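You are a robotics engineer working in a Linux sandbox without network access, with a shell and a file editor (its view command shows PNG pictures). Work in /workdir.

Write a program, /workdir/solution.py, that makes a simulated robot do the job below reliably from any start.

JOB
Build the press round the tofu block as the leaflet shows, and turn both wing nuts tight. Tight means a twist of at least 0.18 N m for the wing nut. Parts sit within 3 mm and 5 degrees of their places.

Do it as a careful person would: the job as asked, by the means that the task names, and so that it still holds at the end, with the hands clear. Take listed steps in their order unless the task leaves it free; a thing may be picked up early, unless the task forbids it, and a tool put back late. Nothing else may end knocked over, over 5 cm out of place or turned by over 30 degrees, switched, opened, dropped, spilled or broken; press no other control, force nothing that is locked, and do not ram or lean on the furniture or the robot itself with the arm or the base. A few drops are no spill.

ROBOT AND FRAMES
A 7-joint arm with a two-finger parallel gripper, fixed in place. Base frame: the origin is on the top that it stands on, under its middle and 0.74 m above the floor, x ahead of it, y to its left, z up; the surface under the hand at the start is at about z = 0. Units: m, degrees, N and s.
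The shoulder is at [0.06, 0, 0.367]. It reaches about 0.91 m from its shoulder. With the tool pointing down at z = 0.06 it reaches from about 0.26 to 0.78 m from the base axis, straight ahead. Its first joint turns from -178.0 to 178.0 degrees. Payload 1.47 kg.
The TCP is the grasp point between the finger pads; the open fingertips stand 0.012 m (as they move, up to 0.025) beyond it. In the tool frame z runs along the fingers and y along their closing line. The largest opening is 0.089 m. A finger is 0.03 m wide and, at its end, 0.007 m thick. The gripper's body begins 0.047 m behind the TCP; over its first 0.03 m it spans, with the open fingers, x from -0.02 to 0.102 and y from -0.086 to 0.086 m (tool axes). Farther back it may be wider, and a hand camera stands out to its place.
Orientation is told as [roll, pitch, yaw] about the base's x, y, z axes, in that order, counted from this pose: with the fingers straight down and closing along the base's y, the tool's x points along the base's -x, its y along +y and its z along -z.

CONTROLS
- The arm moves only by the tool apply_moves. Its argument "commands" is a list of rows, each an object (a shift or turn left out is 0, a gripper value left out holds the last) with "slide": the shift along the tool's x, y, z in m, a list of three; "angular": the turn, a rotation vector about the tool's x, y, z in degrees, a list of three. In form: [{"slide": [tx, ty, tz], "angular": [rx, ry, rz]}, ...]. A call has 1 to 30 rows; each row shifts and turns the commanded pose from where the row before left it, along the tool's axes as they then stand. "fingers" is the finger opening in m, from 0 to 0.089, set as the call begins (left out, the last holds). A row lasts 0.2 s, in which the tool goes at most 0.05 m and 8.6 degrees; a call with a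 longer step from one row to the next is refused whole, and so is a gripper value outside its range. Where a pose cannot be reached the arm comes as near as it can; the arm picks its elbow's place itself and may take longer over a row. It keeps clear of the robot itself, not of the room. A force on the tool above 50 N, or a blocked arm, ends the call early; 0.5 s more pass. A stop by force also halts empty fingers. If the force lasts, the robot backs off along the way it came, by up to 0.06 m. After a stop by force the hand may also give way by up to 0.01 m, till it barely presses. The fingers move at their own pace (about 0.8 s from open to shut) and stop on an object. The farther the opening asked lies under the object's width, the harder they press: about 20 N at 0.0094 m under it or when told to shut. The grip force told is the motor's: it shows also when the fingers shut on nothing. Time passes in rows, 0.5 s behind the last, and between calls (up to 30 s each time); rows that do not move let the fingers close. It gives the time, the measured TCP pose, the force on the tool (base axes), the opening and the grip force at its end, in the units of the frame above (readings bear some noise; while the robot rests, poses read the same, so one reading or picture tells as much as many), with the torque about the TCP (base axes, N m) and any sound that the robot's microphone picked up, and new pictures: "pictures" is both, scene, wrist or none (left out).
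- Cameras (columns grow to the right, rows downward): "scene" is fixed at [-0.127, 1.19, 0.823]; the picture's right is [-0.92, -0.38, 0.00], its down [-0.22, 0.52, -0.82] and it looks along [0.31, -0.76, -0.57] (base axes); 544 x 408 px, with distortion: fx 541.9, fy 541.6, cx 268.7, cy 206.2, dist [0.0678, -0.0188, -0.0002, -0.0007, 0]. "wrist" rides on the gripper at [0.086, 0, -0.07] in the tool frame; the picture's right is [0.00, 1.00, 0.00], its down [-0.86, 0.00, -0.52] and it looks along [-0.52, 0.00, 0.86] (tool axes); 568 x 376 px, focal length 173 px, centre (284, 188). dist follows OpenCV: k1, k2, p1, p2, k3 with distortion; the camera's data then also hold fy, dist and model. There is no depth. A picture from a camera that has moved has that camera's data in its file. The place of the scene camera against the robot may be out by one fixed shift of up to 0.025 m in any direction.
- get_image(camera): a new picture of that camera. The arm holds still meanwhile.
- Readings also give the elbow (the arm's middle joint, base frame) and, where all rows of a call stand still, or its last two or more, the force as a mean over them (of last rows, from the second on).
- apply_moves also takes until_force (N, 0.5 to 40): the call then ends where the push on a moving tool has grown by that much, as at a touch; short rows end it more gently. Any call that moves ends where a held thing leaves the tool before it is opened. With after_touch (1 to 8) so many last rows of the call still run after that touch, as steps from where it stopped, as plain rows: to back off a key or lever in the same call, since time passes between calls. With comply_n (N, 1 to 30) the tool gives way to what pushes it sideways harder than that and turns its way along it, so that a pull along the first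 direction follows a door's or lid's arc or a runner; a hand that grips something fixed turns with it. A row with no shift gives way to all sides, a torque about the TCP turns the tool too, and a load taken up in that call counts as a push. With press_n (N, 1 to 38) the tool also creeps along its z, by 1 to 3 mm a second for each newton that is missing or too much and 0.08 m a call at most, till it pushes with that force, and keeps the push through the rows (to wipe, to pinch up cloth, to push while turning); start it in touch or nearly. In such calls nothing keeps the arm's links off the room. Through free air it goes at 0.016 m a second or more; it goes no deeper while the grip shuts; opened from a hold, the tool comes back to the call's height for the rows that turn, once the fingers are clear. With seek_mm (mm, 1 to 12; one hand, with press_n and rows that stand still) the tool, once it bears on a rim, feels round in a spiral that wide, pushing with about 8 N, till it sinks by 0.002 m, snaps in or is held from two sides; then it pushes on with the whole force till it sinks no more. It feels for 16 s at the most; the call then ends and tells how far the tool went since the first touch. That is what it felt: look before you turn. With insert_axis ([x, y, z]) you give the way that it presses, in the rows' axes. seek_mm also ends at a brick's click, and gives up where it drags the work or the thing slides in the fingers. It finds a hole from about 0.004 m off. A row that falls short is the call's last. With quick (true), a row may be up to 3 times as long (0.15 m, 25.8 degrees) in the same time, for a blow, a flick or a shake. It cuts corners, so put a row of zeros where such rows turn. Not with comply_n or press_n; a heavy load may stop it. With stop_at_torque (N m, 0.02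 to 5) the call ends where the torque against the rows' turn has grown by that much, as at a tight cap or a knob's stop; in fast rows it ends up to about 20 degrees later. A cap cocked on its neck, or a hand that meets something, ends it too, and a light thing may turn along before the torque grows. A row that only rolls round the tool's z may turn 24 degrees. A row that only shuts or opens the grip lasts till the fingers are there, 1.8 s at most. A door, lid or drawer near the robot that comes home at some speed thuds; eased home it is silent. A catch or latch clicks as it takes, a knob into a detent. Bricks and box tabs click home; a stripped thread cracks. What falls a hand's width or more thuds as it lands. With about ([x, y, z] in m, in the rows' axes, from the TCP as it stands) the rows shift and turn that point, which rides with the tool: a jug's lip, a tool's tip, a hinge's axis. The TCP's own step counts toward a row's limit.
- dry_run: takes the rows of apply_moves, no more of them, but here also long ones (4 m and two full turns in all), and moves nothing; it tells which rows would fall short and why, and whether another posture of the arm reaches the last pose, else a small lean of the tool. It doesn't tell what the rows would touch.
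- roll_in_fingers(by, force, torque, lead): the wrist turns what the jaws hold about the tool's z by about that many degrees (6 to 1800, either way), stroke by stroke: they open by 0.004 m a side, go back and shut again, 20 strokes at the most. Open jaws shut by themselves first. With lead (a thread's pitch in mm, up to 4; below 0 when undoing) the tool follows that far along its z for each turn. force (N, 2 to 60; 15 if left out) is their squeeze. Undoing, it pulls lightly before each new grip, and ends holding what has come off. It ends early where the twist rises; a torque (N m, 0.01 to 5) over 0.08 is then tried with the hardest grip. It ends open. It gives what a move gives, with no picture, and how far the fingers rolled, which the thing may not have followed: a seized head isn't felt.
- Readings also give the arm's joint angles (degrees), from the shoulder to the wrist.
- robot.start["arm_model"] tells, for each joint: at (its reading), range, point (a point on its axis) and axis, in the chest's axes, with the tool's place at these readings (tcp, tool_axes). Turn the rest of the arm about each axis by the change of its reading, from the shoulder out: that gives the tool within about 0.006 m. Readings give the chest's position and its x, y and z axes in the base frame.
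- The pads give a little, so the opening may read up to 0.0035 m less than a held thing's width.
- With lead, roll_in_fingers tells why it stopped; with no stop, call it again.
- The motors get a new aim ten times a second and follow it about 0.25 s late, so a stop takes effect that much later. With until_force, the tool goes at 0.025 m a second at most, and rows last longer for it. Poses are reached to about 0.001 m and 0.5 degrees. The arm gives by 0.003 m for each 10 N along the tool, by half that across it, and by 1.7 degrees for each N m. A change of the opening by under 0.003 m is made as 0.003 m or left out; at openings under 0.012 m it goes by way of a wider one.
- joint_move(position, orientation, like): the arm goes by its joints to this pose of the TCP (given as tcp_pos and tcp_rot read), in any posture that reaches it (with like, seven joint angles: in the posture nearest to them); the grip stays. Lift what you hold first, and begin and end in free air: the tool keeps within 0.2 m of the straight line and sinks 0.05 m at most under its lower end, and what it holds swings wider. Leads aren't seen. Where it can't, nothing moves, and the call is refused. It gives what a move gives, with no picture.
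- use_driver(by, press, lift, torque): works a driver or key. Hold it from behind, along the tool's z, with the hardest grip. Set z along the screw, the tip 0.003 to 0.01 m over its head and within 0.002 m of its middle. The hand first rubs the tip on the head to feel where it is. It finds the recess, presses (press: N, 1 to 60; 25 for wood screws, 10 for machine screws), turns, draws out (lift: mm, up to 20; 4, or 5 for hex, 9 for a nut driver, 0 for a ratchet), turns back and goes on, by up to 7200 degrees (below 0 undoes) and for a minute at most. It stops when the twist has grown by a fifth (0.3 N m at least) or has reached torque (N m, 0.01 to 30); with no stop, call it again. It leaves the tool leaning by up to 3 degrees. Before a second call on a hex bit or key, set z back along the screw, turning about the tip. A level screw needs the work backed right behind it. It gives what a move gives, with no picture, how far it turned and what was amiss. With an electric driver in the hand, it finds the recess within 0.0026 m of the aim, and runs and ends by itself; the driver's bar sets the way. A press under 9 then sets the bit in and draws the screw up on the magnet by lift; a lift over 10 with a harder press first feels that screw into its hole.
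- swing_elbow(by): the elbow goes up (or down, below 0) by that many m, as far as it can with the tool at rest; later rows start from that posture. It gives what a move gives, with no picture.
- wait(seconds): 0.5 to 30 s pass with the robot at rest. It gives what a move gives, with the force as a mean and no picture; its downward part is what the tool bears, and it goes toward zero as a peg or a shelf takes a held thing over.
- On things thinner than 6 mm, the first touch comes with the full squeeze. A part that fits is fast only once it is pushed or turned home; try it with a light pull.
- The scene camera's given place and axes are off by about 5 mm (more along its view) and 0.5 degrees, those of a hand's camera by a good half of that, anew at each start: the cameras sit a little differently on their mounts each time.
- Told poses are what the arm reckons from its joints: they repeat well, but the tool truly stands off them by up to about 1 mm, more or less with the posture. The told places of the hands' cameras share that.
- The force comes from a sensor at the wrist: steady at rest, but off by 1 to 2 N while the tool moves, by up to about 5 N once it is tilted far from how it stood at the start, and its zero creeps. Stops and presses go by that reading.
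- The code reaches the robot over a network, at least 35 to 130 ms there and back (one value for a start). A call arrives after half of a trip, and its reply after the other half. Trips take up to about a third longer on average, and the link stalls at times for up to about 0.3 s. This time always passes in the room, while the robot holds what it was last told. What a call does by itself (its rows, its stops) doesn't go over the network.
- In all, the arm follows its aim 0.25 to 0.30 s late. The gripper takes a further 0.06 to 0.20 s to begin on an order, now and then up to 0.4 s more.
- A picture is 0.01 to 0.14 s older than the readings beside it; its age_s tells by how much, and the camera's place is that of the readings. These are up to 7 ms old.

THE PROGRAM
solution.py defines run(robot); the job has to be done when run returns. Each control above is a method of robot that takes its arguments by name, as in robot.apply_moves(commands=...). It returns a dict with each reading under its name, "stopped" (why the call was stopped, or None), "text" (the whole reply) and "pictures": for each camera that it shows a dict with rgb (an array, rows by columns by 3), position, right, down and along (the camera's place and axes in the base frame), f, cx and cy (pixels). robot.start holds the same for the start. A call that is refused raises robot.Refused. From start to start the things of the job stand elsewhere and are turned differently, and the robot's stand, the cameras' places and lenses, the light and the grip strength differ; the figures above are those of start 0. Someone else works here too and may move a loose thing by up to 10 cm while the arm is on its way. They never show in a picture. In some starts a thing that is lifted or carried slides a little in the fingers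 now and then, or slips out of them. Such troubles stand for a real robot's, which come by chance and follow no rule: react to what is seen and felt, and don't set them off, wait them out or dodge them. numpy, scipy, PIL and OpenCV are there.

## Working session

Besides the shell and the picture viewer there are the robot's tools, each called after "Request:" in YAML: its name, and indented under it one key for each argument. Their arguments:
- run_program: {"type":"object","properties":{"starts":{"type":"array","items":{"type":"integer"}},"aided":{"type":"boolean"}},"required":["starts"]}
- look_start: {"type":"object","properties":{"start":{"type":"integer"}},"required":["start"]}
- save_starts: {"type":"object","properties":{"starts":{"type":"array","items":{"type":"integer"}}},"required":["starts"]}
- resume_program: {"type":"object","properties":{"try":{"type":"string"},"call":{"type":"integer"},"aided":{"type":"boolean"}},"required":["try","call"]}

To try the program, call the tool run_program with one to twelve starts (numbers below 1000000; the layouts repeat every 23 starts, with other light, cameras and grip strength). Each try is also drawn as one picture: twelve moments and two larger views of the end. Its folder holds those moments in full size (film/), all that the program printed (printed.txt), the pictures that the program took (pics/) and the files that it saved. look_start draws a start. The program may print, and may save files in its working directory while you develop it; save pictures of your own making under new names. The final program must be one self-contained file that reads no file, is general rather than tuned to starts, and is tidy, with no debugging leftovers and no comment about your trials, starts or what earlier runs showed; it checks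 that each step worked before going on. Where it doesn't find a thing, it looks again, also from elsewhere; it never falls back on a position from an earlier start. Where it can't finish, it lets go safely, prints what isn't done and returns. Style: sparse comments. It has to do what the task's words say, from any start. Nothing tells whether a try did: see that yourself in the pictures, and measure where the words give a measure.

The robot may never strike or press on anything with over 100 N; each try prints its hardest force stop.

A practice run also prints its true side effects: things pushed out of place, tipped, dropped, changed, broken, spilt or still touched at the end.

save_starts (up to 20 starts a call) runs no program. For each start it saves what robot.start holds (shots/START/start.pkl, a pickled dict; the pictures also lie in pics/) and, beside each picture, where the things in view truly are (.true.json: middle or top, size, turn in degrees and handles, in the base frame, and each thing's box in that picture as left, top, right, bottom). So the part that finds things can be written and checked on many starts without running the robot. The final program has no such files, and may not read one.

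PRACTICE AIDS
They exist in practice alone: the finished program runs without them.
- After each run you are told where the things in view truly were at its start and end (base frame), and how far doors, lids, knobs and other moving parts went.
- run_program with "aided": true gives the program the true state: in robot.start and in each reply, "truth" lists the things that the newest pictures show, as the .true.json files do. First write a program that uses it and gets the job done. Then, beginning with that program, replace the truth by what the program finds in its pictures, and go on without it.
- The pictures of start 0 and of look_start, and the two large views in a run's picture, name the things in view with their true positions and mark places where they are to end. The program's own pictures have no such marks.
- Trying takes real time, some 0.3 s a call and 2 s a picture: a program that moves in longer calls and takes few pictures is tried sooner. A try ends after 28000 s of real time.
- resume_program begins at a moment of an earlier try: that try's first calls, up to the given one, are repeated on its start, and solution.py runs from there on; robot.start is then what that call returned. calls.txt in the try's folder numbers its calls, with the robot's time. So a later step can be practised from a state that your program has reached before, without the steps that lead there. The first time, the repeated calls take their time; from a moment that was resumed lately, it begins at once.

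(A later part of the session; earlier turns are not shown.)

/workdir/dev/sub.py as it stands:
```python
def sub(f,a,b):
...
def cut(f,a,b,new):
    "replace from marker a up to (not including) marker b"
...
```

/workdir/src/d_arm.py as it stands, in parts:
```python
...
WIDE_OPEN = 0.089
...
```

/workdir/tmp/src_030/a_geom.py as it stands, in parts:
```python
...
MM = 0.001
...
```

```bash
cd /workdir; cat src/h_build.py; cat mk.sh; cat dev/trace.py dev/tofu_only.py
```

```text
# ---------------------------------------------------------------- building

ENTRY = {TOFU: 8, LONG_SIDE: 8, SHORT_SIDE: 54, LID: 18, BAR: 36, COLLAR: 20, NUT: 8}  # mm over the seat
HOME = {LONG_SIDE: 3.5, SHORT_SIDE: 13}
TOFU_SQUEEZE = 3.6  # N
THREAD_PITCH = 1.25 * MM
THREAD_START, WING_GRIP = 149.7 * MM, 4.2 * MM
TIGHT = 0.3  # N m, with a margin over the 0.18 asked for


class Builder(Scout):
    def __init__(self, robot):
        super().__init__(robot)
        self.held = self.grasp = self.in_hand = None
        self.target, self.mishaps, self.as_planned = self.arm.pose, [], True

    def room(self):
        return Room(self.bench, self.held) if self.held else super().room()

    def outline(self):
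        load = [self.in_hand(self.held.kind.surface[::5])] if self.held else []
        return np.vstack([super().outline(), *load])

    def planner(self, thing):
        return Planner(self.bench, thing, self.mishaps)

    def approach(self, thing, planner):
        """Brings the fingers over a part, looking at it from two heights. Returns the grasp."""
        arm, views, looks, last = self.arm, [], 0, None

        def bias(tool):
            return last.angle(tool) / 20 + last.distance(tool) / 0.03 if last else 0

        while len(views) < 7:
            if len(views) < 4:
                grasp = planner.first_move(thing.pose, bias)[1]
            if grasp is None:
                raise Lost(f"the {thing.kind.name} can't be gripped where it lies")
            tool = self.target = thing.pose @ grasp.tool
            if looks and (tool.angle(last) > 16 or tool.distance(last) > 0.012):
                looks = 0
            if looks == 2:
                return grasp
            tips = tool(finger_skin(round(grasp.opening / MM)))[:, 2].min()
            level_with_top, last = tool.shifted(way_out(tool) * (thing.top - tips)), tool
            if looks:
                arm.move(level_with_top.shifted(0.012 * Z), 5 * MM, until_force=6)
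            else:
                self.travel(self.aloft(level_with_top), level_with_top, tool)
                arm.move(level_with_top.shifted(0.06 * Z), 0.02, fingers=grasp.opening)
            views, looks = views + [self.look()], looks + 1
            self.recognise(thing, views[-3:])
        raise Lost(f"the {thing.kind.name} can't be made out")

    def reach_for(self, thing, grasp):
        """Lowers the fingers to a part. Where they are to end at the floor, they feel for it."""
        arm, tool = self.arm, thing.pose @ grasp.tool
        height = (arm.aim.p - tool.p) @ way_out(tool)
        arm.move(tool.shifted(way_out(tool) * (height - 6 * MM)), 5 * MM, fingers=grasp.opening)
        tips = tool(finger_skin(round(grasp.width / MM)))
        clearance = (tips[:, 2] - self.bench.floor(tips, -2 * MM)).min()
        if clearance > 2 * MM:
            arm.line(tool, 2 * MM, until_force=4)
        elif arm.line(tool.shifted(MM * Z), 2 * MM, until_force=4):
            arm.shift(-7 * MM * Z, 0.7 * MM, until_force=3)
            arm.shift(Z * (fingertip(grasp.width) - fingertip(grasp.opening) + max(clearance, 0) - 0.5 * MM))
        if arm.pose.distance(tool) > 3 * MM:
            raise Failed(f"the fingers didn't get down to the {thing.kind.name}")

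    def push(self, thing, shove):
        start = self.arm.pose
        self.arm.shift(shove.stroke, 3 * MM, until_force=5)
        thing.pose = thing.pose.shifted(0.7 * (self.arm.pose.p - start.p))
        self.arm.shift(-8 * MM * unit(shove.stroke), 3 * MM, until_force=5)
        self.recover(thing)

    def take(self, thing, grasp):
        arm, kind = self.arm, thing.kind
        if kind is TOFU:
            self.squeeze_gently(grasp.width)
        else:
            arm.grip(grasp.width - 0.014)
        if arm.opening > grasp.width + 5 * MM:
            arm.grip(grasp.opening)
            raise Failed(f"the fingers didn't shut on the {kind.name}")
        self.held, self.in_hand = thing, arm.pose.inv() @ thing.pose
        self.grasp, self.as_planned = grasp, kind is TOFU or arm.opening > grasp.width - 5 * MM
        if not arm.shift(0.016 * Z, 4 * MM, until_force=15) and arm.force[2] < -10:
            self.release()
            raise Failed(f"the {kind.name} doesn't come up")
        self.inspect_grip(self.look())

    def squeeze_gently(self, width):
        for step in range(5):
            self.arm.rest(5, fingers=width + (1.8 - 3.1 * step) * MM)
            squeeze = self.arm.squeeze
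            self.arm.rest(2)
            if step > 1 and (squeeze + self.arm.squeeze) / 2 > TOFU_SQUEEZE:
                break

    def holding(self):
        return bool(self.held) and self.arm.squeeze > 1 and self.arm.opening > 2 * MM

    def inspect_grip(self, view):
        """Finds how the held part sits between the pads."""
        thing, tool = self.held, self.arm.pose
        if not self.holding():
            raise Lost(f"the {thing.kind.name} isn't in the fingers")
        thing.pose = tool @ self.in_hand
        pose, score = fit_in_hand(*thing, view)
        if score > SURE and thing.kind is not TOFU:
            thing.pose, self.in_hand = pose, tool.inv() @ pose
        return score

    def present_grasp(self):
        width, direct = self.arm.opening, self.grasp.direct and self.as_planned
        return Grasp(self.in_hand.inv(), width / MM, (self.grasp.opening - width) / MM, 0, direct)

    def release(self):
        self.held.pose, self.held = self.arm.pose @ self.in_hand, None
        self.arm.grip(self.grasp.opening)

    def withdraw(self):
        self.arm.shift(0.035 * way_out(self.arm.aim), 0.01)

    def let_go(self):
        self.release()
        self.withdraw()

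    def put_down(self):
        """Leaves the held part on the bench, so that it can be taken in a better way."""
        arm, thing = self.arm, self.held
        put, rest = self.planner(thing).stop(self.present_grasp(), arm.pose @ self.in_hand)
        tool = self.target = put @ self.in_hand.inv()
        self.travel(tool.shifted(0.04 * Z), tool, level=LOW)
        self.inspect_grip(self.look())
        if thing.kind not in RIGHTS_ITSELF:
            arm.move((put @ self.in_hand.inv()).shifted(0.025 * Z))
        self.lower()
        self.let_go()
        thing.pose = rest

    def lower(self):
        pose = self.arm.pose @ self.in_hand
        drop = pose(self.held.kind.corners)[:, 2].min() - self.bench.floor(pose.p)
        if self.arm.shift((4 * MM - drop) * Z, 3 * MM, until_force=4):
            self.arm.shift(-9 * MM * Z, 0.7 * MM, until_force=2.5)

    def aim_at(self, seat, height):
        """The tool's pose that holds the part at a height over its seat."""
        return (self.bench.base.pose @ seat).shifted(height * Z) @ self.in_hand.inv()

    def sight(self):
        view = self.look()
        self.inspect_grip(view)
        self.locate_base(view, [self.held])

    def line_up(self, seat):
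        """Carries the held part to just over the place where it meets the press."""
        kind, entry = self.held.kind, ENTRY[self.held.kind] * MM
        home = self.target = self.aim_at(seat, 0)
        stroke = [home @ Pose(R=turn(Z, angle)) for angle in (90, 180) if kind is NUT]
        above = self.aloft(self.aim_at(seat, entry + 0.03), LOW)
        self.travel(above, home, *stroke, inertia=1.5 if kind is TOFU else 0.1, level=LOW)
        self.sight()
        if self.arm.aim.angle(self.aim_at(seat, 0)) > 25:
            self.travel(self.aloft(self.aim_at(seat, 0)), self.aim_at(seat, 0))
        self.arm.move(self.aim_at(seat, 0).at_height(self.arm.aim.p[2] - 0.01), 0.02)
        self.arm.move(self.aim_at(seat, entry + 7 * MM), 5 * MM, until_force=5)
        self.sight()

    def height_over(self, seat):
        return self.arm.pose.p[2] - self.aim_at(seat, 0).p[2]

    def touch_down(self, seat):
        """Lowers the held part toward its seat till it bears on something."""
        for level, stride in (ENTRY[self.held.kind] - 3, 0.8), (3, 1.5), (-8, 0.8):
            drop = self.height_over(seat) - level * MM
            if drop > 0 and not self.arm.shift(-drop * Z, stride * MM, until_force=3.5):
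                break

    def insert(self, seat):
        """Lowers the held part into its seat, feeling round for the way in where it meets a rim."""
        arm, kind = self.arm, self.held.kind
        arm.move(self.aim_at(seat, max(self.height_over(seat), (ENTRY[kind] + 3) * MM)), 2 * MM)
        for _ in range(5):
            self.touch_down(seat)
            if kind in (TOFU, NUT) or self.height_over(seat) < HOME.get(kind, 8) * MM:
                return
            arm.press_down(6, seek_mm=4)
            if self.height_over(seat) < HOME.get(kind, 8) * MM:
                return
        raise Failed(f"the {kind.name} didn't go in")

    def confirm(self, thing, seat):
        """Checks from the pictures that a part sits in its place."""
        bench, kind, views = self.bench, thing.kind, []
        for side in None, 70, -70:
            views.append(self.look() if side is None else self.look_at(thing.pose.p, side, 0.22))
            if side:
                self.locate_base(views[-1], [thing])
            place = bench.base.pose @ seat
            slack = FLAT if kind is TOFU else (5, 5, 1, 1.5, 1.5, 10)
            start = kind.levelled(thing.pose).at_height(place.p[2]) if kind is TOFU else thing.pose
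            pose, score = fit(kind, start, views, bench.things(thing), slack, (5, 3, 2, 2))
            askew = pose.tilt if kind in (COLLAR, NUT) else pose.angle(place)
            if score > SURE and pose.distance(place) < 2.4 * MM and askew < (2 if kind is TOFU else 4):
                thing.pose = pose
                bench.loose.remove(thing)
                bench.seated.append(thing)
                return score
        thing.pose = pose
        raise Failed(f"the {kind.name} doesn't sit right")

    def start_thread(self, stud):
        """Gives the held nut a quarter turn, and pulls on it to feel that the thread has taken."""
        arm = self.arm
        arm.follow(helix(arm.aim, stud, 90, 10), press_n=3)
        arm.aim = arm.pose
        if arm.shift(3 * MM * Z, 0.3 * MM, until_force=2.5) or not self.holding():
            raise Failed("the wing nut didn't take the thread")

    def screw_down(self, nut):
        """Turns a started nut down its stud in half turns, by the flats of its wings, till it is tight."""
        arm = self.arm
        start = pointing_down(nut.pose.at_height(THREAD_START + WING_GRIP + fingertip(0)).p, heading(arm.pose.x) + 90)
        for _ in range(20):
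            arm.follow(helix(arm.aim, start.p, -((heading(start.x) - heading(arm.aim.x) + 45) % 360 - 45), 20, 0))
            arm.move(start)
            arm.grip(0)
            if arm.opening > 8 * MM:
                start = start.shifted(1.5 * MM * Z)
            elif not arm.follow(helix(start, start.p, 180, 4), stop_at_torque=0.08) and self.tighten():
                nut.pose = Pose(nut.pose.p, turn(Z, heading(arm.pose.x))).at_height(SEATS[NUT][0].p[2])
                return
            else:
                start = (arm.aim @ Pose(R=turn(Z, 180)))
            drag = arm.force
            arm.grip(0.054)
            start = start.shifted((drag - arm.force) * [1, 1, 0] * 0.07 * MM)
        raise Failed("the wing nut doesn't come tight")

    def tighten(self):
        arm = self.arm
        for _ in range(22):
            arm.follow([arm.aim @ Pose(R=turn(Z, 2))])
            twist = arm.torque[2]
            arm.rest(1)
            if min(twist, arm.torque[2]) > TIGHT:
                return True
        return False

    def recover(self, thing):
        """Frees the hand after a mishap, and finds out what has become of the part."""
        if self.holding():
            return self.put_down()
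        spots = [thing.pose.p]
        if self.held:
            self.release()
            spots = [thing.pose.p + 0.04 * unit(spots[0] - thing.pose.p), (spots[0] + thing.pose.p) / 2]
        self.rise()
        self.arm.grip(WIDE_OPEN)
        if thing in self.bench.loose:
            self.bench.loose.remove(thing)
        for spot in spots:
            if self.bench.missing(thing.kind):
                self.look_round(spot)

    def parts_left(self):
        return [kind for kind in SEATS for _ in (self.bench.free_seats(kind) if self.bench else SEATS[kind])]

    def awkwardness(self, thing):
        cost, off_base = self.planner(thing).first_move(thing.pose)[0], self.bench.floor(thing.pose.p) < 0.02
        return cost == np.inf, off_base, cost + 5 * thing.pose.distance(self.bench.base.pose)

    def attempt(self, thing):
        """Takes a part to its seat, or else to a place where it can be taken in a better way."""
        planner = self.planner(thing)
        grasp = self.approach(thing, planner)
        self.reach_for(thing, grasp)
        if isinstance(grasp, Shove):
            return self.push(thing, grasp)
        self.take(thing, grasp)
        grasp = self.present_grasp()
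        cost, seat = planner.best_seat(grasp) if grasp.direct else (np.inf, None)
        if cost == np.inf:
            return self.put_down()
        self.line_up(seat)
        self.insert(seat)
        if thing.kind is NUT:
            self.start_thread((self.arm.pose @ self.in_hand).p)
        self.release()
        if thing.kind is NUT:
            self.screw_down(thing)
            self.arm.grip(0.054)
        self.withdraw()
        self.confirm(thing, seat)

    def mount_part(self, kind):
        thing = None
        for _ in range(16):
            parts = self.find(kind)
            thing = thing if thing in parts else min(parts, key=self.awkwardness)
            for step in self.attempt, self.recover, self.recover:
                try:
                    step(thing)
                    break
                except Failed as trouble:
                    print(f"Trying again: {trouble}.")
                    self.mishaps += [self.target] * (step == self.attempt)
            if thing in self.bench.seated:
                return
            if self.held:
                break
        raise Failed(f"the {kind.name} couldn't be fitted")


def helix(tool, axis, angle, step, pitch=THREAD_PITCH):
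    """The way of a tool that turns a right-handed nut down an upright axis."""
    angles = np.linspace(0, angle, int(abs(angle) / step) + 2)[1:]
    return [tool.turned(turn(-Z, a), axis).shifted(-pitch * a / 360 * Z) for a in angles]


def run(robot):
    builder = Builder(robot)
    try:
        builder.survey()
        while builder.parts_left():
            builder.mount_part(builder.parts_left()[0])
        print("The press is built and both wing nuts are tight.")
    except Failed as trouble:
        print(f"Stopped: {trouble}. Not done: {', '.join(kind.name for kind in builder.parts_left())}.")
        if builder.holding():
            builder.lower()
            builder.let_go()
    with contextlib.suppress(Failed):
        builder.rise()
#!/bin/bash
cd /workdir; if [ $# -eq 0 ]; then cat src/*.py > solution.py; else cat src/*.py dev/common.py "$@" > solution.py; fi; python3 -c "exec(open('solution.py').read())"

import time as _t, traceback as _tb
_N0=[0]; _B=[None]; _V=[]; _depth=[0]
def _fmt(a):
    if isinstance(a,Pose): return show(a)
    if isinstance(a,Thing): return f'{getattr(a.kind,"name","?")} {show(a.pose)}'
    if isinstance(a,Kind): return a.name
    if isinstance(a,(float,np.floating)): return f'{a:.4g}'
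    if isinstance(a,(int,str,bool,np.ndarray,np.bool_,type(None))): return str(a)
    if isinstance(a,tuple): return '('+', '.join(map(_fmt,a))+')'
    return '.'
_N={'tofu':'tofu block','lid':'press lid','bar':'press bar','collar':'black collar','wing nut':'wing nut','long side':'long mould side','short side':'short mould side','base':'tofu press base'}
_LAST={}
def _tr(th):
    T=[t for t in _LAST.get('truth') or [] if t['name']==_N.get(th.kind.name)]
    if not T: return ''
    t=min(T,key=lambda t:np.linalg.norm(th.pose.p-t['centre']))
    return f" TRUE d {((th.pose.p-t['centre'])*1000).round(1)} yaw {t['yaw']} tilt {t['tilt']}"
def _wrap(cls,name):
    f=getattr(cls,name)
    def g(self,*a,**k):
        _B[0]=self; ind=' '*_depth[0]; short=name in('recognise','inspect_grip','sight','confirm','locate_base')
        if not short: log(ind+'>',name,*[_fmt(x) for x in a],f'call {_LAST["n"]}')
        if name in('mount_part','insert','screw_down','line_up','take','put_down','tighten','approach','recover','inspect_press'): _S[(_LAST['n'],name)]=_full(self,a)
        _depth[0]+=1
        try: r=f(self,*a,**k)
        except Exception as e: log(ind+'!',name,repr(e)[:200]); raise
        finally: _depth[0]-=1
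        if name in('recognise',): log(ind+'=',name,_fmt(r),_fmt(a[0]),_tr(a[0]),f'v{len(_V)-1}')
        if name=='confirm': log(ind+'=',name,_fmt(r),show(self.bench.base.pose.inv()@a[0].pose),_tr(a[0]),f'v{len(_V)-1}')
        if name=='inspect_grip': log(ind+'=',name,_fmt(r),'vs grasp',show(self.grasp.tool@self.in_hand),_tr(self.held),f'v{len(_V)-1}')
        if name in('sight','locate_base'): log(ind+'=',name,_fmt(r),show(self.bench.base.pose),_tr(self.bench.base))
        if name in('survey_boards','look_round'):
            for t in self.bench.loose: log(ind+'   ',_fmt(t))
        if _V and name in('recognise','inspect_grip','sight','confirm'): _V[-1]['after']=_state(self)
        return r
    setattr(cls,name,g)
_S={}
_KN={id(v):k for k,v in globals().items() if isinstance(v,Solid)}
def _pp(p): return p and (p.p.tolist(),p.R.tolist())
def _full(s,a):
    b=s.bench; L=lambda ts:[(_KN[id(t.kind)],_pp(t.pose)) for t in ts]; g=s.grasp
    return dict(base=_pp(b.base.pose),boards=L(b.boards),fixtures=L(b.fixtures),loose=L(b.loose),seated=L(b.seated),mount=_pp(s.mount),aim=_pp(s.arm.aim),
        held=b.loose.index(s.held) if s.held in b.loose else None,in_hand=_pp(s.in_hand),grasp=g and (_pp(g.tool),float(g.width),float(g.opening),bool(g.direct)),seat=[_pp(x) for x in a if isinstance(x,Pose)])
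def _restore(s,d):
    L=lambda ts:[Thing(globals()[k],Pose(*p)) for k,p in ts]; b=s.bench=Bench(Pose(*d['base']))
    b.boards,b.fixtures,b.loose,b.seated=L(d['boards']),L(d['fixtures']),L(d['loose']),L(d['seated']); s.mount=Pose(*d['mount']); s.arm.aim=Pose(*d['aim'])
    if d['held'] is not None:
        s.held=b.loose[d['held']]; s.in_hand=Pose(*d['in_hand']); t,w,o,n=d['grasp']; s.grasp=Grasp(Pose(*t),w/MM,(o-w)/MM,0,n)
    _B[0]=s
    return [Pose(*p) for p in d['seat']]
def _state(s): return s.bench and [(t.kind.name,t.pose.p,t.pose.R,t is getattr(s,'held',None)) for t in [s.bench.base]+s.bench.loose+s.bench.seated]
for _c in (Scout,)+tuple(Builder.__mro__[:-2]):
    for _n in list(_c.__dict__):
        if callable(_c.__dict__[_n]) and _n not in('__init__','risk','planner','look','rise','room','outline','aloft','aim_at','check_grip','awkwardness','holding','height_over','release','withdraw','touch_down','parts_left','present_grasp'): _wrap(_c,_n)
_look=Scout.look
def _lk(s):
    v=_look(s); h=getattr(s,'in_hand',None)
    _V.append(dict(png=cv2.imencode('.png',v.rgb)[1],f=v.focal,c=v.middle+0.5,cam=(v.camera.p,v.camera.R),tool=(v.tool.p,v.tool.R),w=v.opening,before=_state(s),in_hand=h and (h.p,h.R),truth=_LAST.get('truth'))); return v
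Scout.look=_lk
class _R:
    def __init__(s,r): s.r=r; s.start=r.start; s.Refused=r.Refused; _LAST['n']=_N0[0]
    def __getattr__(s,n):
        def f(**k):
            _LAST['n']+=1
            try: r=getattr(s.r,n)(**k)
            except s.Refused as e: _LAST['n']-=1; log('   refused',n,e,np.round(k.get('like',0))); raise
            if n=='get_image': _LAST['truth']=r.get('truth')
            if n=='joint_move': log(' '*_depth[0]+'  j',_LAST['n'],'t',r['clock'],(np.array(r['tcp_pos'])*1000).round(),np.round(k['like']),np.round(np.subtract(r['joint angles'],k['like'])),'w',round(r['gripper_width']*1000,1),'g',r['gripper_force'],(r['stopped'] or '')[:60],*[l for l in r['text'].split('\n') if 'heard' in l])
            if n=='apply_moves':
                c=k['commands']; o={a:round(float(b),4) if isinstance(b,float) else b for a,b in k.items() if a not in('commands','insert_axis')}
                extra=[l for l in r['text'].split('\n') if 'sound' in l.lower() or 'heard' in l.lower() or 'note' in l.lower() or 'first touch' in l]
                log(' '*_depth[0]+'  m',_LAST['n'],len(c),(np.sum([x['slide'] for x in c],0)*1000).round(1),o,'t',r['clock'],(np.array(r['tcp_pos'])*1000).round(1),r['tcp_rot'],'w',round(r['gripper_width']*1000,1),'g',r['gripper_force'],'F',r['ft_force'],'T',r['ft_torque'],(r['stopped'] or '')[:60],*[l[-32:] if 'first touch' in l else l for l in extra])
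            return r
        return f
_run=run
def run(robot):
    t=_t.process_time()
    try: _run(_R(robot))
    except Exception: print(_tb.format_exc()[-900:])
    print('cpu',round(_t.process_time()-t),'pics',len(_V),'clock',_B[0].arm.reply['clock'])
    pickle.dump(_V,open('views.pkl','wb')); pickle.dump(_S,open('states.pkl','wb'))

_pl=Builder.parts_left
Builder.parts_left=lambda s:[k for k in _pl(s) if k is TOFU]
```

```bash
cd /workdir; cat > tmp/ed.py <<'E'
from sub import *
sub('h_build','fingers=width + (1.8 - 3.1 * step) * MM)','fingers=min(width + 1.8 * MM, WIDE_OPEN) - 3.1 * MM * step)')
E
cd tmp; python3 ed.py; cd ..; ./mk.sh dev/trace.py dev/tofu_only.py; ls; ls dev; cat dev/v.py dev/rv.py dev/st.py dev/common.py; ls runs 2>/dev/null | tail -20
```

```text
dev
mk.sh
pics
runs
shots
solution.py
src
start0
tmp
ba.py
cal.pkl
cal1.npy
common.py
e1.py
e2.py
e3.py
e31.py
e32.py
e4.py
e5.py
e6.py
e7.py
e8.py
e9.py
grips.py
k1.py
k2.py
k3.py
k4.py
leaf.py
lg.sh
lib0.py
lib1.py
m1.py
m2.py
nuts.pkl
par.sh
rep.py
rs.py
rv.py
sm.sh
st.py
sub.py
t1.py
t10.py
t11.py
t12.py
t13.py
t14.py
t15.py
t16.py
t17.py
t18.py
t19.py
t2.py
t20.py
t21.py
t22.py
t23.py
t24.py
t25.py
t26.py
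t27.py
t28.py
t29.py
t3.py
t30.py
t4.py
t5.py
t6.py
t7.py
t8.py
t9.py
tofu_only.py
trace.py
u.py
v.py
x0.py
import sys,glob,pickle,json
exec(''.join(open(f).read() for f in sorted(glob.glob('/workdir/src/*.py'))))
from u import load,loadpic,tile
np.set_printoptions(suppress=True,linewidth=200,precision=4)
def draw(view,items,scale=3,crop=None,others=(),gamma=0.7):
    im=cv2.resize((255*(view.rgb[:,:,::-1]/255.)**gamma).astype(np.uint8)*1,None,fx=scale,fy=scale,interpolation=cv2.INTER_CUBIC)
    cs,_=cv2.findContours(cv2.resize(view.clear,None,fx=scale,fy=scale),cv2.RETR_LIST,cv2.CHAIN_APPROX_SIMPLE); cv2.drawContours(im,cs,-1,(255,128,0),1)
    allp=[]
    for solid,pose in items:
        e=Edges(view,solid,pose,[o for o in list(items)+list(others) if o[1] is not pose],2)
        for p,a in zip(e.pixels,e.agreement()):
            q=(p+0.5)*scale-0.5; allp.append(q)
            cv2.circle(im,tuple((q*16).astype(int)),20,(0,int(255*a),int(255*(1-a))),-1,cv2.LINE_AA,4)
    if crop and allp:
        c=(np.min(allp,0)+np.max(allp,0))/2; im=cv2.getRectSubPix(im,(crop,crop) if np.isscalar(crop) else crop,tuple(c.round()))
    return im
def show(p): return f"{(p.p*1000).round(1)} rpy {Rotation.from_matrix(p.R).as_euler('xyz',degrees=True).round(1)}"
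def data(s):
    return pickle.load(open(sorted(glob.glob(f'/workdir/runs/*_start{s}/data.pkl'))[-1],'rb'))
def told(c):
    U,_,V=np.linalg.svd(np.stack([c['right'],c['down'],c['along']],1)); return Pose(c['position'],U@V)
def cal(s):
    c=pickle.load(open('/workdir/dev/cal.pkl','rb'))[s]; return Pose(c[0],c[1]),Pose(c[2],c[3])
def views(s,tag,d=None):
    d=d or data(s); B,seat=cal(s)
    return [View(x['pic'],told(x['pic'])@seat,Pose(x['p'],x['R']),x['w']) for x in d['D'] if x['tag'] in ([tag] if isinstance(tag,str) else tag)]
NAMES={'tofu':'tofu block','lid':'press lid','bar':'press bar','collar':'black collar','nut':'wing nut','long side':'long mould side','short side':'short mould side','base':'tofu press base','green':'green board','teal':'teal board','leaflet':'tofu press leaflet'}
BOARDS=[RACK,BOARD]
KINDS={BASE:['tofu press base'],BOARDS[0]:['green board'],BOARDS[1]:['teal board'],LEAFLET:['tofu press leaflet'],TOFU:['tofu block'],LONG_SIDE:['long mould side'],SHORT_SIDE:['short mould side'],LID:['press lid'],BAR:['press bar'],COLLAR:['black collar'],NUT:['wing nut']}
def truths(d,k): return [t for n in KINDS[k] for t in d['truth'][n]]
def err(d,k,P): return min(np.linalg.norm((P.p-t['centre'])[:2]) for t in truths(d,k))*1000
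cv2.setNumThreads(1)
from v import *
BYNAME={k.name:k for k in list(SEATS)+[BASE]}
def rviews(run): return pickle.load(open(sorted(glob.glob(f'/workdir/runs/{run}*/views.pkl'))[0] if '_' not in run else f'/workdir/runs/{run.replace("_","_start")}/views.pkl','rb'))
def mk(x): return View(dict(rgb=cv2.imdecode(x['png'],1),f=x['f'],cx=x['c'][0],cy=x['c'][1]),Pose(*x['cam']),Pose(*x['tool']),x['w'])
def items(x,key='after'): return [(BYNAME[n],Pose(p,R)) for n,p,R,h in x.get(key) or x['before'] or []]
if __name__=='__main__':
    ims=[]; sc=float(sys.argv[1])
    for a in sys.argv[2:]:
        if not a.lstrip('-').isdigit() or a.startswith('0') and len(a)>1: V=rviews(a); continue
        x=V[abs(int(a))]; im=draw(mk(x),[] if a[0]=='-' else items(x),sc); cv2.putText(im,a,(3,18),0,0.6,(0,0,255),2); ims.append(im)
    cv2.imwrite('/workdir/tmp/n.png',tile(ims,1 if len(ims)==1 else 2 if len(ims)<=4 or sc>1 else 3))
from v import *
def states(run): return pickle.load(open(f'/workdir/runs/{run.replace("_","_start")}/states.pkl','rb'))
def bench_of(d):
    L=lambda ts:[Thing(globals()[k],Pose(*p)) for k,p in ts]; b=Bench(Pose(*d['base']))
    b.boards,b.fixtures,b.loose,b.seated=L(d['boards']),L(d['fixtures']),L(d['loose']),L(d['seated']); return b
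def sg(pose,g): return f"{'D' if g.direct else 'i'} w{g.width*1000:.0f} c{g.cost:.1f} slant {angle_between((pose@g.tool).z,-Z):.0f}"
def chain(b,th):
    import time; t=time.time(); pose=th.pose; out=[]
    for _ in range(5):
        P=Planner(b,th); c,g=P.first_move(pose)
        if g is None: out.append('NONE'); break
        if isinstance(g,Shove):
            end=[e for _,x,e in P.shoves(pose) if x.tool.distance(g.tool)+np.abs(x.stroke-g.stroke).sum()<1e-9][0]
            out.append(f'{c:.1f} shove {(g.stroke[:2]*1000).round()} z{((pose@g.tool).p[2]-fingertip(0))*1000:.0f} |'); pose=end; continue
        out.append(f'{c:.1f} '+sg(pose,g))
        if g.direct and P.best_seat(g)[0]<np.inf: break
        try: put,pose=P.stop(g,pose)
        except Failed as e: out.append(str(e)); break
        out.append(f'-> d{put.distance(th.pose)*1000:.0f} tilt {put.tilt:.0f} slant {angle_between((put@g.tool).z,-Z):.0f} j6 {posture(put@g.tool)[0][5]:.0f} |')
    return ' '.join(' '.join(out).replace('. ',' ').replace('.]',']').split())+f' ({time.time()-t:.1f}s)'

import pickle
np.set_printoptions(suppress=True,linewidth=200,precision=4)
def show(p): return f"{(p.p*1000).round(1)} rpy {Rotation.from_matrix(p.R).as_euler('xyz',degrees=True).round(1)}"
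TRUTH={}
def note(r):
    t=r.get('truth') or []
    for n in set(x['name'] for x in t):
        new=[x for x in t if x['name']==n]
        old=[o for o in TRUTH.get(n,[]) if all(np.linalg.norm(np.subtract(o['centre'],x['centre']))>0.005 for x in new)]
        TRUTH[n]=(new+old)[:2 if n in('wing nut','black collar') or 'side' in n else 1]
LOG=open('log.txt','w') if __name__!='__main__' else None
def log(*a): print(*a,file=LOG,flush=True)
026_start1
027_start1
028_start1
029_start1
030_start1
030_start2
030_start4
031_start2
032_start4
033_start3
034_start12
034_start13
034_start16
034_start17
034_start20
034_start22
035_start0
035_start12
035_start13
035_start8Traceback (most recent call last):
  File "/workdir/tmp/ed.py", line 1, in <module>
    from sub import *
ModuleNotFoundError: No module named 'sub'
```

Request:
run_program:
  starts: [12,13,0]
  aided: true

```text
start 12: the program ran to its end; ended at 108 s after 47 calls; force stops 0; side effects: none; picture: runs/036_start12/film.png
truly, at the start (base frame, m): tofu press base middle [0.302, 0.333, 0.07], turned -89.0 degrees; tofu block middle [0.208, 0.104, 0.028], turned -89.0 degrees; long mould side middle [0.198, 0.62, 0.041], turned -90.0 degrees; short mould side middle [0.348, 0.62, 0.037], turned -90.0 degrees; black collar middle [0.273, 0.112, 0.016], turned -173.0 degrees; long mould side middle [0.273, 0.62, 0.041], turned -90.0 degrees; short mould side middle [0.423, 0.62, 0.037], turned -90.0 degrees; black collar middle [0.456, 0.06, 0.016], turned 22.0 degrees; press lid middle [0.235, -0.077, 0.03], turned 34.0 degrees; press bar middle [0.404, 0.031, 0.018], turned -89.0 degrees; wing nut middle [0.461, -0.063, 0.019], turned 126.0 degrees; wing nut middle [0.362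, -0.139, 0.009], turned 105.0 degrees; green board middle [0.313, 0.64, 0.011], turned -90.0 degrees; tofu press leaflet middle [0.59, 0.388, 0.133], turned -90.0 degrees
truly, at the end (base frame, m): tofu press base middle [0.296, 0.337, 0.07], turned -91.0 degrees; tofu block middle [0.208, 0.104, 0.028], turned -89.0 degrees; long mould side middle [0.198, 0.62, 0.041], turned -90.0 degrees; short mould side middle [0.348, 0.62, 0.037], turned -90.0 degrees; black collar middle [0.273, 0.112, 0.016], turned -173.0 degrees; long mould side middle [0.273, 0.62, 0.041], turned -90.0 degrees; short mould side middle [0.423, 0.62, 0.037], turned -90.0 degrees; black collar middle [0.456, 0.06, 0.016], turned 22.0 degrees; press lid middle [0.235, -0.077, 0.03], turned 34.0 degrees; press bar middle [0.404, 0.031, 0.018], turned -89.0 degrees; teal board middle [0.304, 0.03, 0.005], turned -89.0 degrees
olution.py", line 1776, in g
    try: r=f(self,*a,**k)
           ~^^^^^^^^^^^^^
  File "solution.py", line 1495, in squeeze_gently
    self.arm.rest(5, fingers=width + (1.8 - 3.1 * step) * MM)
    ~~~~~~~~~~~~~^^^^^^^^^^^^^^^^^^^^^^^^^^^^^^^^^^^^^^^^^^^^
  File "solution.py", line 749, in rest
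    self.follow([self.aim] * rows, **options)
    ~~~~~~~~~~~^^^^^^^^^^^^^^^^^^^^^^^^^^^^^^
  File "solution.py", line 728, in follow
    self._read(self.robot.apply_moves(commands=rows, **options))
               ~~~~~~~~~~~~~~~~~~~~~~^^^^^^^^^^^^^^^^^^^^^^^^^^
  File "solution.py", line 1816, in f
    try: r=getattr(s.r,n)(**k)
           ~~~~~~~~~~~~~~^^^^^
           ~~~~~~~~~~~~^^
Refused: 0.0893 is not a number from 0 to 0.089

cpu 58 pics 17 clock 107.7

start 13: the program ran to its end; ended at 153 s after 78 calls; force stops 0; side effects: tp tofu is still touched; picture: runs/036_start13/film.png
truly, at the start (base frame, m): tofu press base middle [0.332, 0.298, 0.07], turned -87.0 degrees; tofu block middle [0.196, 0.033, 0.028], turned -90.0 degrees; long mould side middle [0.198, 0.592, 0.041], turned -89.0 degrees; short mould side middle [0.348, 0.594, 0.037], turned -89.0 degrees; black collar middle [0.297, 0.101, 0.016], turned 170.0 degrees; long mould side middle [0.273, 0.593, 0.041], turned -89.0 degrees; short mould side middle [0.423, 0.594, 0.037], turned -89.0 degrees; black collar middle [0.301, -0.001, 0.016], turned -90.0 degrees; press lid middle [0.229, -0.131, 0.03], turned -8.0 degrees; press bar middle [0.44, -0.09, 0.018], turned -67.0 degrees; wing nut middle [0.31, -0.038, 0.019], turned 11.0 degrees; wing nut middle [0.331, -0.183, 0.019], turned 64.0 degrees; tofu press leaflet middle [0.595, 0.295, 0.133], turned -91.0 degrees; green board middle [0.313, 0.613, 0.011], turned -89.0 degrees
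truly, at the end (base frame, m): tofu press base middle [0.332, 0.298, 0.07], turned -87.0 degrees; tofu block middle [0.196, 0.033, 0.028], turned -90.0 degrees; long mould side middle [0.198, 0.592, 0.041], turned -89.0 degrees; short mould side middle [0.348, 0.594, 0.037], turned -89.0 degrees; black collar middle [0.297, 0.101, 0.016], turned 170.0 degrees; long mould side middle [0.273, 0.593, 0.041], turned -89.0 degrees; short mould side middle [0.423, 0.594, 0.037], turned -89.0 degrees; black collar middle [0.301, -0.001, 0.016], turned -90.0 degrees; press lid middle [0.229, -0.131, 0.03], turned -8.0 degrees; press bar middle [0.44, -0.09, 0.018], turned -67.0 degrees; wing nut middle [0.31, -0.038, 0.019], turned 11.0 degrees; teal board middle [0.291, -0.041, 0.005], turned -90.0 degrees
Trying again: the arm finds no way there.
olution.py", line 1776, in g
    try: r=f(self,*a,**k)
           ~^^^^^^^^^^^^^
  File "solution.py", line 1495, in squeeze_gently
    self.arm.rest(5, fingers=width + (1.8 - 3.1 * step) * MM)
    ~~~~~~~~~~~~~^^^^^^^^^^^^^^^^^^^^^^^^^^^^^^^^^^^^^^^^^^^^
  File "solution.py", line 749, in rest
    self.follow([self.aim] * rows, **options)
    ~~~~~~~~~~~^^^^^^^^^^^^^^^^^^^^^^^^^^^^^^
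  File "solution.py", line 728, in follow
    self._read(self.robot.apply_moves(commands=rows, **options))
               ~~~~~~~~~~~~~~~~~~~~~~^^^^^^^^^^^^^^^^^^^^^^^^^^
  File "solution.py", line 1816, in f
    try: r=getattr(s.r,n)(**k)
           ~~~~~~~~~~~~~~^^^^^
           ~~~~~~~~~~~~^^
Refused: 0.0893 is not a number from 0 to 0.089

cpu 67 pics 19 clock 153.2

start 0: the program ran to its end; ended at 106 s after 48 calls; force stops 0; side effects: none; picture: runs/036_start0/film.png
truly, at the start (base frame, m): tofu press base middle [0.254, 0.185, 0.07], turned 84.0 degrees; tofu block middle [0.218, -0.055, 0.028], turned -90.0 degrees; long mould side middle [0.192, 0.482, 0.041], turned -87.0 degrees; short mould side middle [0.342, 0.49, 0.037], turned -87.0 degrees; black collar middle [0.384, -0.044, 0.016], turned 7.0 degrees; long mould side middle [0.267, 0.486, 0.041], turned -87.0 degrees; short mould side middle [0.417, 0.493, 0.037], turned -87.0 degrees; black collar middle [0.277, -0.143, 0.016], turned -113.0 degrees; press lid middle [0.218, -0.2, 0.03], turned -90.0 degrees; press bar middle [0.484, -0.184, 0.015], turned 96.0 degrees; wing nut middle [0.278, -0.285, 0.019], turned -115.0 degrees; wing nut middle [0.303, -0.21, 0.019], turned 61.0 degrees; green board middle [0.306, 0.508, 0.011], turned -87.0 degrees; tofu press leaflet middle [0.592, 0.196, 0.133], turned -90.0 degrees
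truly, at the end (base frame, m): tofu press base middle [0.254, 0.185, 0.07], turned 84.0 degrees; tofu block middle [0.218, -0.055, 0.028], turned -90.0 degrees; long mould side middle [0.192, 0.482, 0.041], turned -87.0 degrees; short mould side middle [0.342, 0.49, 0.037], turned -87.0 degrees; black collar middle [0.384, -0.044, 0.016], turned 7.0 degrees; long mould side middle [0.267, 0.486, 0.041], turned -87.0 degrees; short mould side middle [0.417, 0.493, 0.037], turned -87.0 degrees; black collar middle [0.277, -0.143, 0.016], turned -113.0 degrees; press lid middle [0.218, -0.2, 0.03], turned -90.0 degrees; press bar middle [0.484, -0.184, 0.015], turned 96.0 degrees; teal board middle [0.313, -0.13, 0.005], turned -90.0 degrees; tofu press leaflet middle [0.592, 0.196, 0.133], turned -90.0 degrees
olution.py", line 1776, in g
    try: r=f(self,*a,**k)
           ~^^^^^^^^^^^^^
  File "solution.py", line 1495, in squeeze_gently
    self.arm.rest(5, fingers=width + (1.8 - 3.1 * step) * MM)
    ~~~~~~~~~~~~~^^^^^^^^^^^^^^^^^^^^^^^^^^^^^^^^^^^^^^^^^^^^
  File "solution.py", line 749, in rest
    self.follow([self.aim] * rows, **options)
    ~~~~~~~~~~~^^^^^^^^^^^^^^^^^^^^^^^^^^^^^^
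  File "solution.py", line 728, in follow
    self._read(self.robot.apply_moves(commands=rows, **options))
               ~~~~~~~~~~~~~~~~~~~~~~^^^^^^^^^^^^^^^^^^^^^^^^^^
  File "solution.py", line 1816, in f
    try: r=getattr(s.r,n)(**k)
           ~~~~~~~~~~~~~~^^^^^
           ~~~~~~~~~~~~^^
Refused: 0.0893 is not a number from 0 to 0.089

cpu 49 pics 17 clock 106.3
```

```bash
cd /workdir; cat dev/sub.py; cat > ed.sh <<'E'
#!/bin/bash
cd /workdir; cat > tmp/ed.py; PYTHONPATH=dev python3 -c "from sub import *; exec(open('tmp/ed.py').read())"
E
chmod +x ed.sh; ./ed.sh <<'E'
sub('h_build','fingers=width + (1.8 - 3.1 * step) * MM)','fingers=min(width + 1.8 * MM, WIDE_OPEN) - 3.1 * MM * step)')
E
grep -n "3.1 \* MM" src/h_build.py; ./mk.sh dev/trace.py dev/tofu_only.py; cut -c1-200 runs/036_start12/log.txt | head -120
```

```text
def sub(f,a,b):
    f='/workdir/'+(f if '/' in f else f'src/{f}.py'); s=open(f).read(); assert s.count(a)==1,(f,a,s.count(a)); open(f,'w').write(s.replace(a,b))
def cut(f,a,b,new):
    "replace from marker a up to (not including) marker b"
    f='/workdir/'+(f if '/' in f else f'src/{f}.py'); s=open(f).read(); assert s.count(a)==1,(f,a,s.count(a)); i=s.index(a); j=s.index(b,i+1) if b else len(s); open(f,'w').write(s[:i]+new+s[j:])
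97:            self.arm.rest(5, fingers=min(width + 1.8 * MM, WIDE_OPEN) - 3.1 * MM * step)
> survey call 0
 > sweep 70 call 0
    m 1 1 [0. 0. 0.] {'fingers': 0.089} t 0.9 [255.7 451.2 342.5] [0.0, 0.0, 0.0] w 88.8 g 0.1 F [0.4, -0.2, -0.1] T [0.03, 0.05, 0.0] 
  > travel [ 60. 360. 320.] rpy [180. -12. 160.] call 1
     j 2 t 2.3 [ 60. 359. 320.] [ 82. -23.   2. 142.  14.  59. -84.] [-1. -0.  1.  0.  1.  0. -0.] w 88.8 g 0.1 
  > travel [266.5 294.9 320. ] rpy [180. -12. 125.] call 3
     j 4 t 4.5 [266. 295. 320.] [ 52. -23.  -3. 142.  12.  59. -82.] [-0. -0.  0.  0.  0. -0. -0.] w 88.8 g 0.0 
  > travel [398.3 123.1 320. ] rpy [180. -12.  90.] call 5
     j 6 t 6.1 [398. 123. 320.] [ 17. -23.  -3. 142.  12.  59. -82.] [ 1. -0. -1.  0.  0. -0. -0.] w 88.8 g 0.0 
  > travel [407.7 -93.2 320. ] rpy [180. -12.  55.] call 7
     j 8 t 7.7 [407. -93. 320.] [-18. -23.  -3. 142.  12.  59. -82.] [-1. -0.  1.  0.  0.  0. -0.] w 88.8 g 0.1 
  > travel [ 291.4 -275.8  320. ] rpy [180. -12.  20.] call 9
     j 10 t 10.0 [ 293. -275.  320.] [-53. -23.  -3. 142.  12.  59. -82.] [ 1.  0. -1. -0. -1.  0.  1.] w 88.8 g 0.1 
  > travel [  91.4 -358.6  320. ] rpy [180. -12. -15.] call 11
     j 12 t 11.7 [  91. -358.  320.] [-88. -23.  -3. 142.  12.  59. -82.] [ 3. -0. -3.  0. -1. -0.  1.] w 88.8 g 0.1 
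  > travel [-120.  -311.8  320. ] rpy [180. -12. -50.] call 13
     j 14 t 13.9 [-119. -312.  320.] [-117.  -23.   -8.  142.   10.   58.  -80.] [ 4. -0. -3.  0. -2. -0.  2.] w 88.8 g 0.0 
 > study_base [301.1 332.9   0. ] rpy [ 0.  0. 90.] call 15
  > travel [301.1 332.9 190. ] rpy [180.    0.  154.1] call 15
     j 16 t 19.4 [302. 333. 196.] [  54.    1.    0.  140.   -0.   39. -100.] [-16.   0.  16.   0.  -0.  -0.   0.] w 88.8 g 0.1 
     m 17 1 [0. 0. 7.] {} t 20.9 [301.6 333.1 189.7] [0.0, 0.0, -25.9] w 88.8 g 0.1 F [0.0, 0.2, -0.2] T [-0.02, 0.01, -0.01] 
  > travel [301.1 332.9 190. ] rpy [180.    0.  -45.9] call 18
     m 19 2 [ 0.  0. -7.] {} t 22.0 [301.4 332.8 197.2] [0.0, 0.0, -25.9] w 88.8 g 0.1 F [0.0, 0.2, -0.2] T [-0.05, 0.0, -0.01] 
     j 20 t 26.8 [301. 333. 197.] [ 54.   1.   0. 140.  -0.  39. 100.] [-16.   0.  16.   0.  -0.  -0.   0.] w 88.8 g 0.3 
     m 21 1 [0. 0. 7.] {} t 27.5 [301.1 333.  190.3] [0.0, 0.0, 134.1] w 88.8 g 0.2 F [0.1, 0.1, 0.0] T [-0.01, 0.01, -0.02] 
  > travel [301.1 332.9 190. ] rpy [180.   0.  -0.] call 22
     m 23 2 [ 0.  0. -7.] {} t 28.6 [301.2 333.1 197.6] [-0.1, 0.0, 134.1] w 88.8 g 0.1 F [0.1, 0.0, 0.3] T [-0.01, 0.0, -0.03] 
     j 24 t 30.3 [301. 333. 197.] [ 58.   1.  -4. 140.   0.  39.  54.] [-21.   0.  21.   0.  -0.   0.   0.] w 88.8 g 0.1 
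     m 25 1 [0. 0. 7.] {} t 31.1 [300.9 332.6 190.4] [0.0, -0.1, 180.0] w 88.8 g 0.0 F [0.4, 0.6, 0.1] T [-0.1, 0.04, -0.02] 
    m 27 1 [0.2 0.2 0. ] {'fingers': 0.04} t 32.8 [301.6 333.  190.5] [0.0, -0.1, 180.0] w 40.0 g 0.0 F [0.4, 0.1, -0.1] T [-0.01, 0.05, -0.01] 
    m 28 5 [ 0.  0. 80.] {} t 34.4 [301.7 332.7 109.9] [0.0, -0.1, -180.0] w 40.0 g 0.1 F [0.1, -0.4, -0.3] T [0.06, 0.02, -0.01] 
 > survey_boards . call 29
    m 30 6 [  0.    0.  -98.9] {} t 38.7 [300.8 332.9 209.2] [-0.1, 0.0, 180.0] w 40.0 g 0.1 F [0.3, 0.0, -0.2] T [0.02, 0.03, -0.01] 
    m 31 1 [0. 0. 0.] {'fingers': 0.089} t 40.1 [300.8 333.  208.9] [-0.1, -0.1, 180.0] w 88.8 g 0.1 F [0.3, 0.1, -0.2] T [-0.01, 0.02, -0.01] 
  > look_at [ 0.376   0.6111 -0.0001] -70 call 31
   > travel [313.6 592.6 250. ] rpy [180.    0.   -7.3] call 31
      j 32 t 42.5 [313. 593. 250.] [67. 39. -0. 75.  0. 66. 74.] [-0.  0.  1. -0. -1.  0.  0.] w 88.8 g 0.2 
  > look_at [ 0.2457  0.6624 -0.0001] 70 call 33
   > travel [278.8 606.3 250. ] rpy [180.    0.  144.3] call 33
      j 34 t 46.4 [279. 607. 250.] [ 70.  39.   0.  75.  -0.  66. -74.] [-2.  0.  3. -0. -2.  0.  1.] w 88.8 g 0.0 
  > look_at [ 0.3123 -0.0397 -0.0002] -70 call 35
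   > travel [333.1   6.8 250. ] rpy [ 180.    0. -109.] call 35
      j 36 t 58.3 [333.   6. 250.] [  1. -35.   1. 161.   0.  54. 110.] [-1. -0.  1.  0.  1. -0. -1.] w 88.8 g 0.1 
  > look_at [ 0.2954  0.0992 -0.0002] 70 call 37
   > travel [326.7  59.  250. ] rpy [180.    0.  122.9] call 37
      j 38 t 63.7 [327.  59. 250.] [  13.  -35.   -1.  161.   -0.   54. -110.] [ 1.  0. -1.  0. -1. -0.  1.] w 88.8 g 0.0 
     long side [197.2 619.7  40.7] rpy [ -0.    0.  -90.1]
     long side [272.4 619.7  40.7] rpy [  0.  -0. -90.]
     short side [347.4 619.9  36.9] rpy [  0.   -0.  -89.9]
     short side [422.6 619.7  36.8] rpy [  0.   -0.  -89.9]
     tofu [207.7 103.8  27.7] rpy [-0.   0.  90.7]
     lid [234.1 -77.3  30.4] rpy [-0.2 -0.2 34.3]
     bar [404.   30.8  18. ] rpy [ 0.   0.  90.7]
     collar [455.6  59.5  16. ] rpy [-0.  -0.   0.6]
     collar [272.9 112.2  16. ] rpy [-0. -0.  2.]
     wing nut [ 361.3 -138.8    9.9] rpy [ 84.9 -18.7 105.7]
     wing nut [460.6 -62.9  19.5] rpy [ 87.5   1.3 125.9]
> mount_part tofu call 39
 > find tofu call 39
 > attempt tofu [207.7 103.8  27.7] rpy [-0.   0.  90.7] call 39
  > approach tofu [207.7 103.8  27.7] rpy [-0.   0.  90.7] . call 39
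   > travel [206.9 103.8 199.4] rpy [180.   10.    0.7] [206.9 103.8  59.8] rpy [180.   10.    0.7] [206.9 103.8  31.3] rpy [180.   10.    0.7] call 39
      j 40 t 97.8 [207. 104. 200.] [ -10.   -6.   35.  149. -169.  -45. -164.] [ 4.  0. -4.  0. -0.  0.  0.] w 88.8 g 0.0 
     m 41 4 [13.8  0.  78.4] {'fingers': 0.089} t 99.2 [206.3 103.4 119.5] [0.1, -10.1, -179.2] w 88.8 g 0.0 F [0.1, -0.4, 0.5] T [0.06, -0.01, -0.01] 
   = recognise 0.894 tofu [207.8 103.5  27.5] rpy [-0.   0.  90.7]  TRUE d [-0.2 -0.5 -0.5] yaw -89.0 tilt 0 v15
     m 43 10 [ 8.5  0.4 47.4] {'until_force': 6} t 102.1 [206.9 103.9  71.8] [0.1, -10.0, -179.2] w 88.8 g 0.1 F [0.1, -0.5, -0.2] T [0.08, 0.02, -0.02] 
   = recognise 0.7614 tofu [207.5 103.3  27.6] rpy [-0.   0.  90.6]  TRUE d [-0.5 -0.7 -0.4] yaw -89.0 tilt 0 v16
  > reach_for tofu [207.5 103.3  27.6] rpy [-0.   0.  90.6] . call 44
     m 45 2 [0.7 0.1 6. ] {'fingers': 0.089} t 103.5 [206.6 104.1  66.1] [0.1, -10.0, -179.2] w 88.8 g 0.1 F [-0.3, -0.4, -0.1] T [0.06, -0.06, -0.02] 
     m 46 18 [ 6.  0. 34.] {'until_force': 4} t 107.7 [206.6 103.6  31.2] [0.1, -10.0, -179.2] w 88.8 g 0.1 F [-0.2, -0.5, 0.1] T [0.07, -0.05, -0.02] 
  > take tofu [207.5 103.3  27.6] rpy [-0.   0.  90.6] . call 46
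   > squeeze_gently 0.0875 call 46
   refused apply_moves 0.0893 is not a number from 0 to 0.089 0
   ! squeeze_gently Refused('0.0893 is not a number from 0 to 0.089')
  ! take Refused('0.0893 is not a number from 0 to 0.089')
 ! attempt Refused('0.0893 is not a number from 0 to 0.089')
! mount_part Refused('0.0893 is not a number from 0 to 0.089')
```

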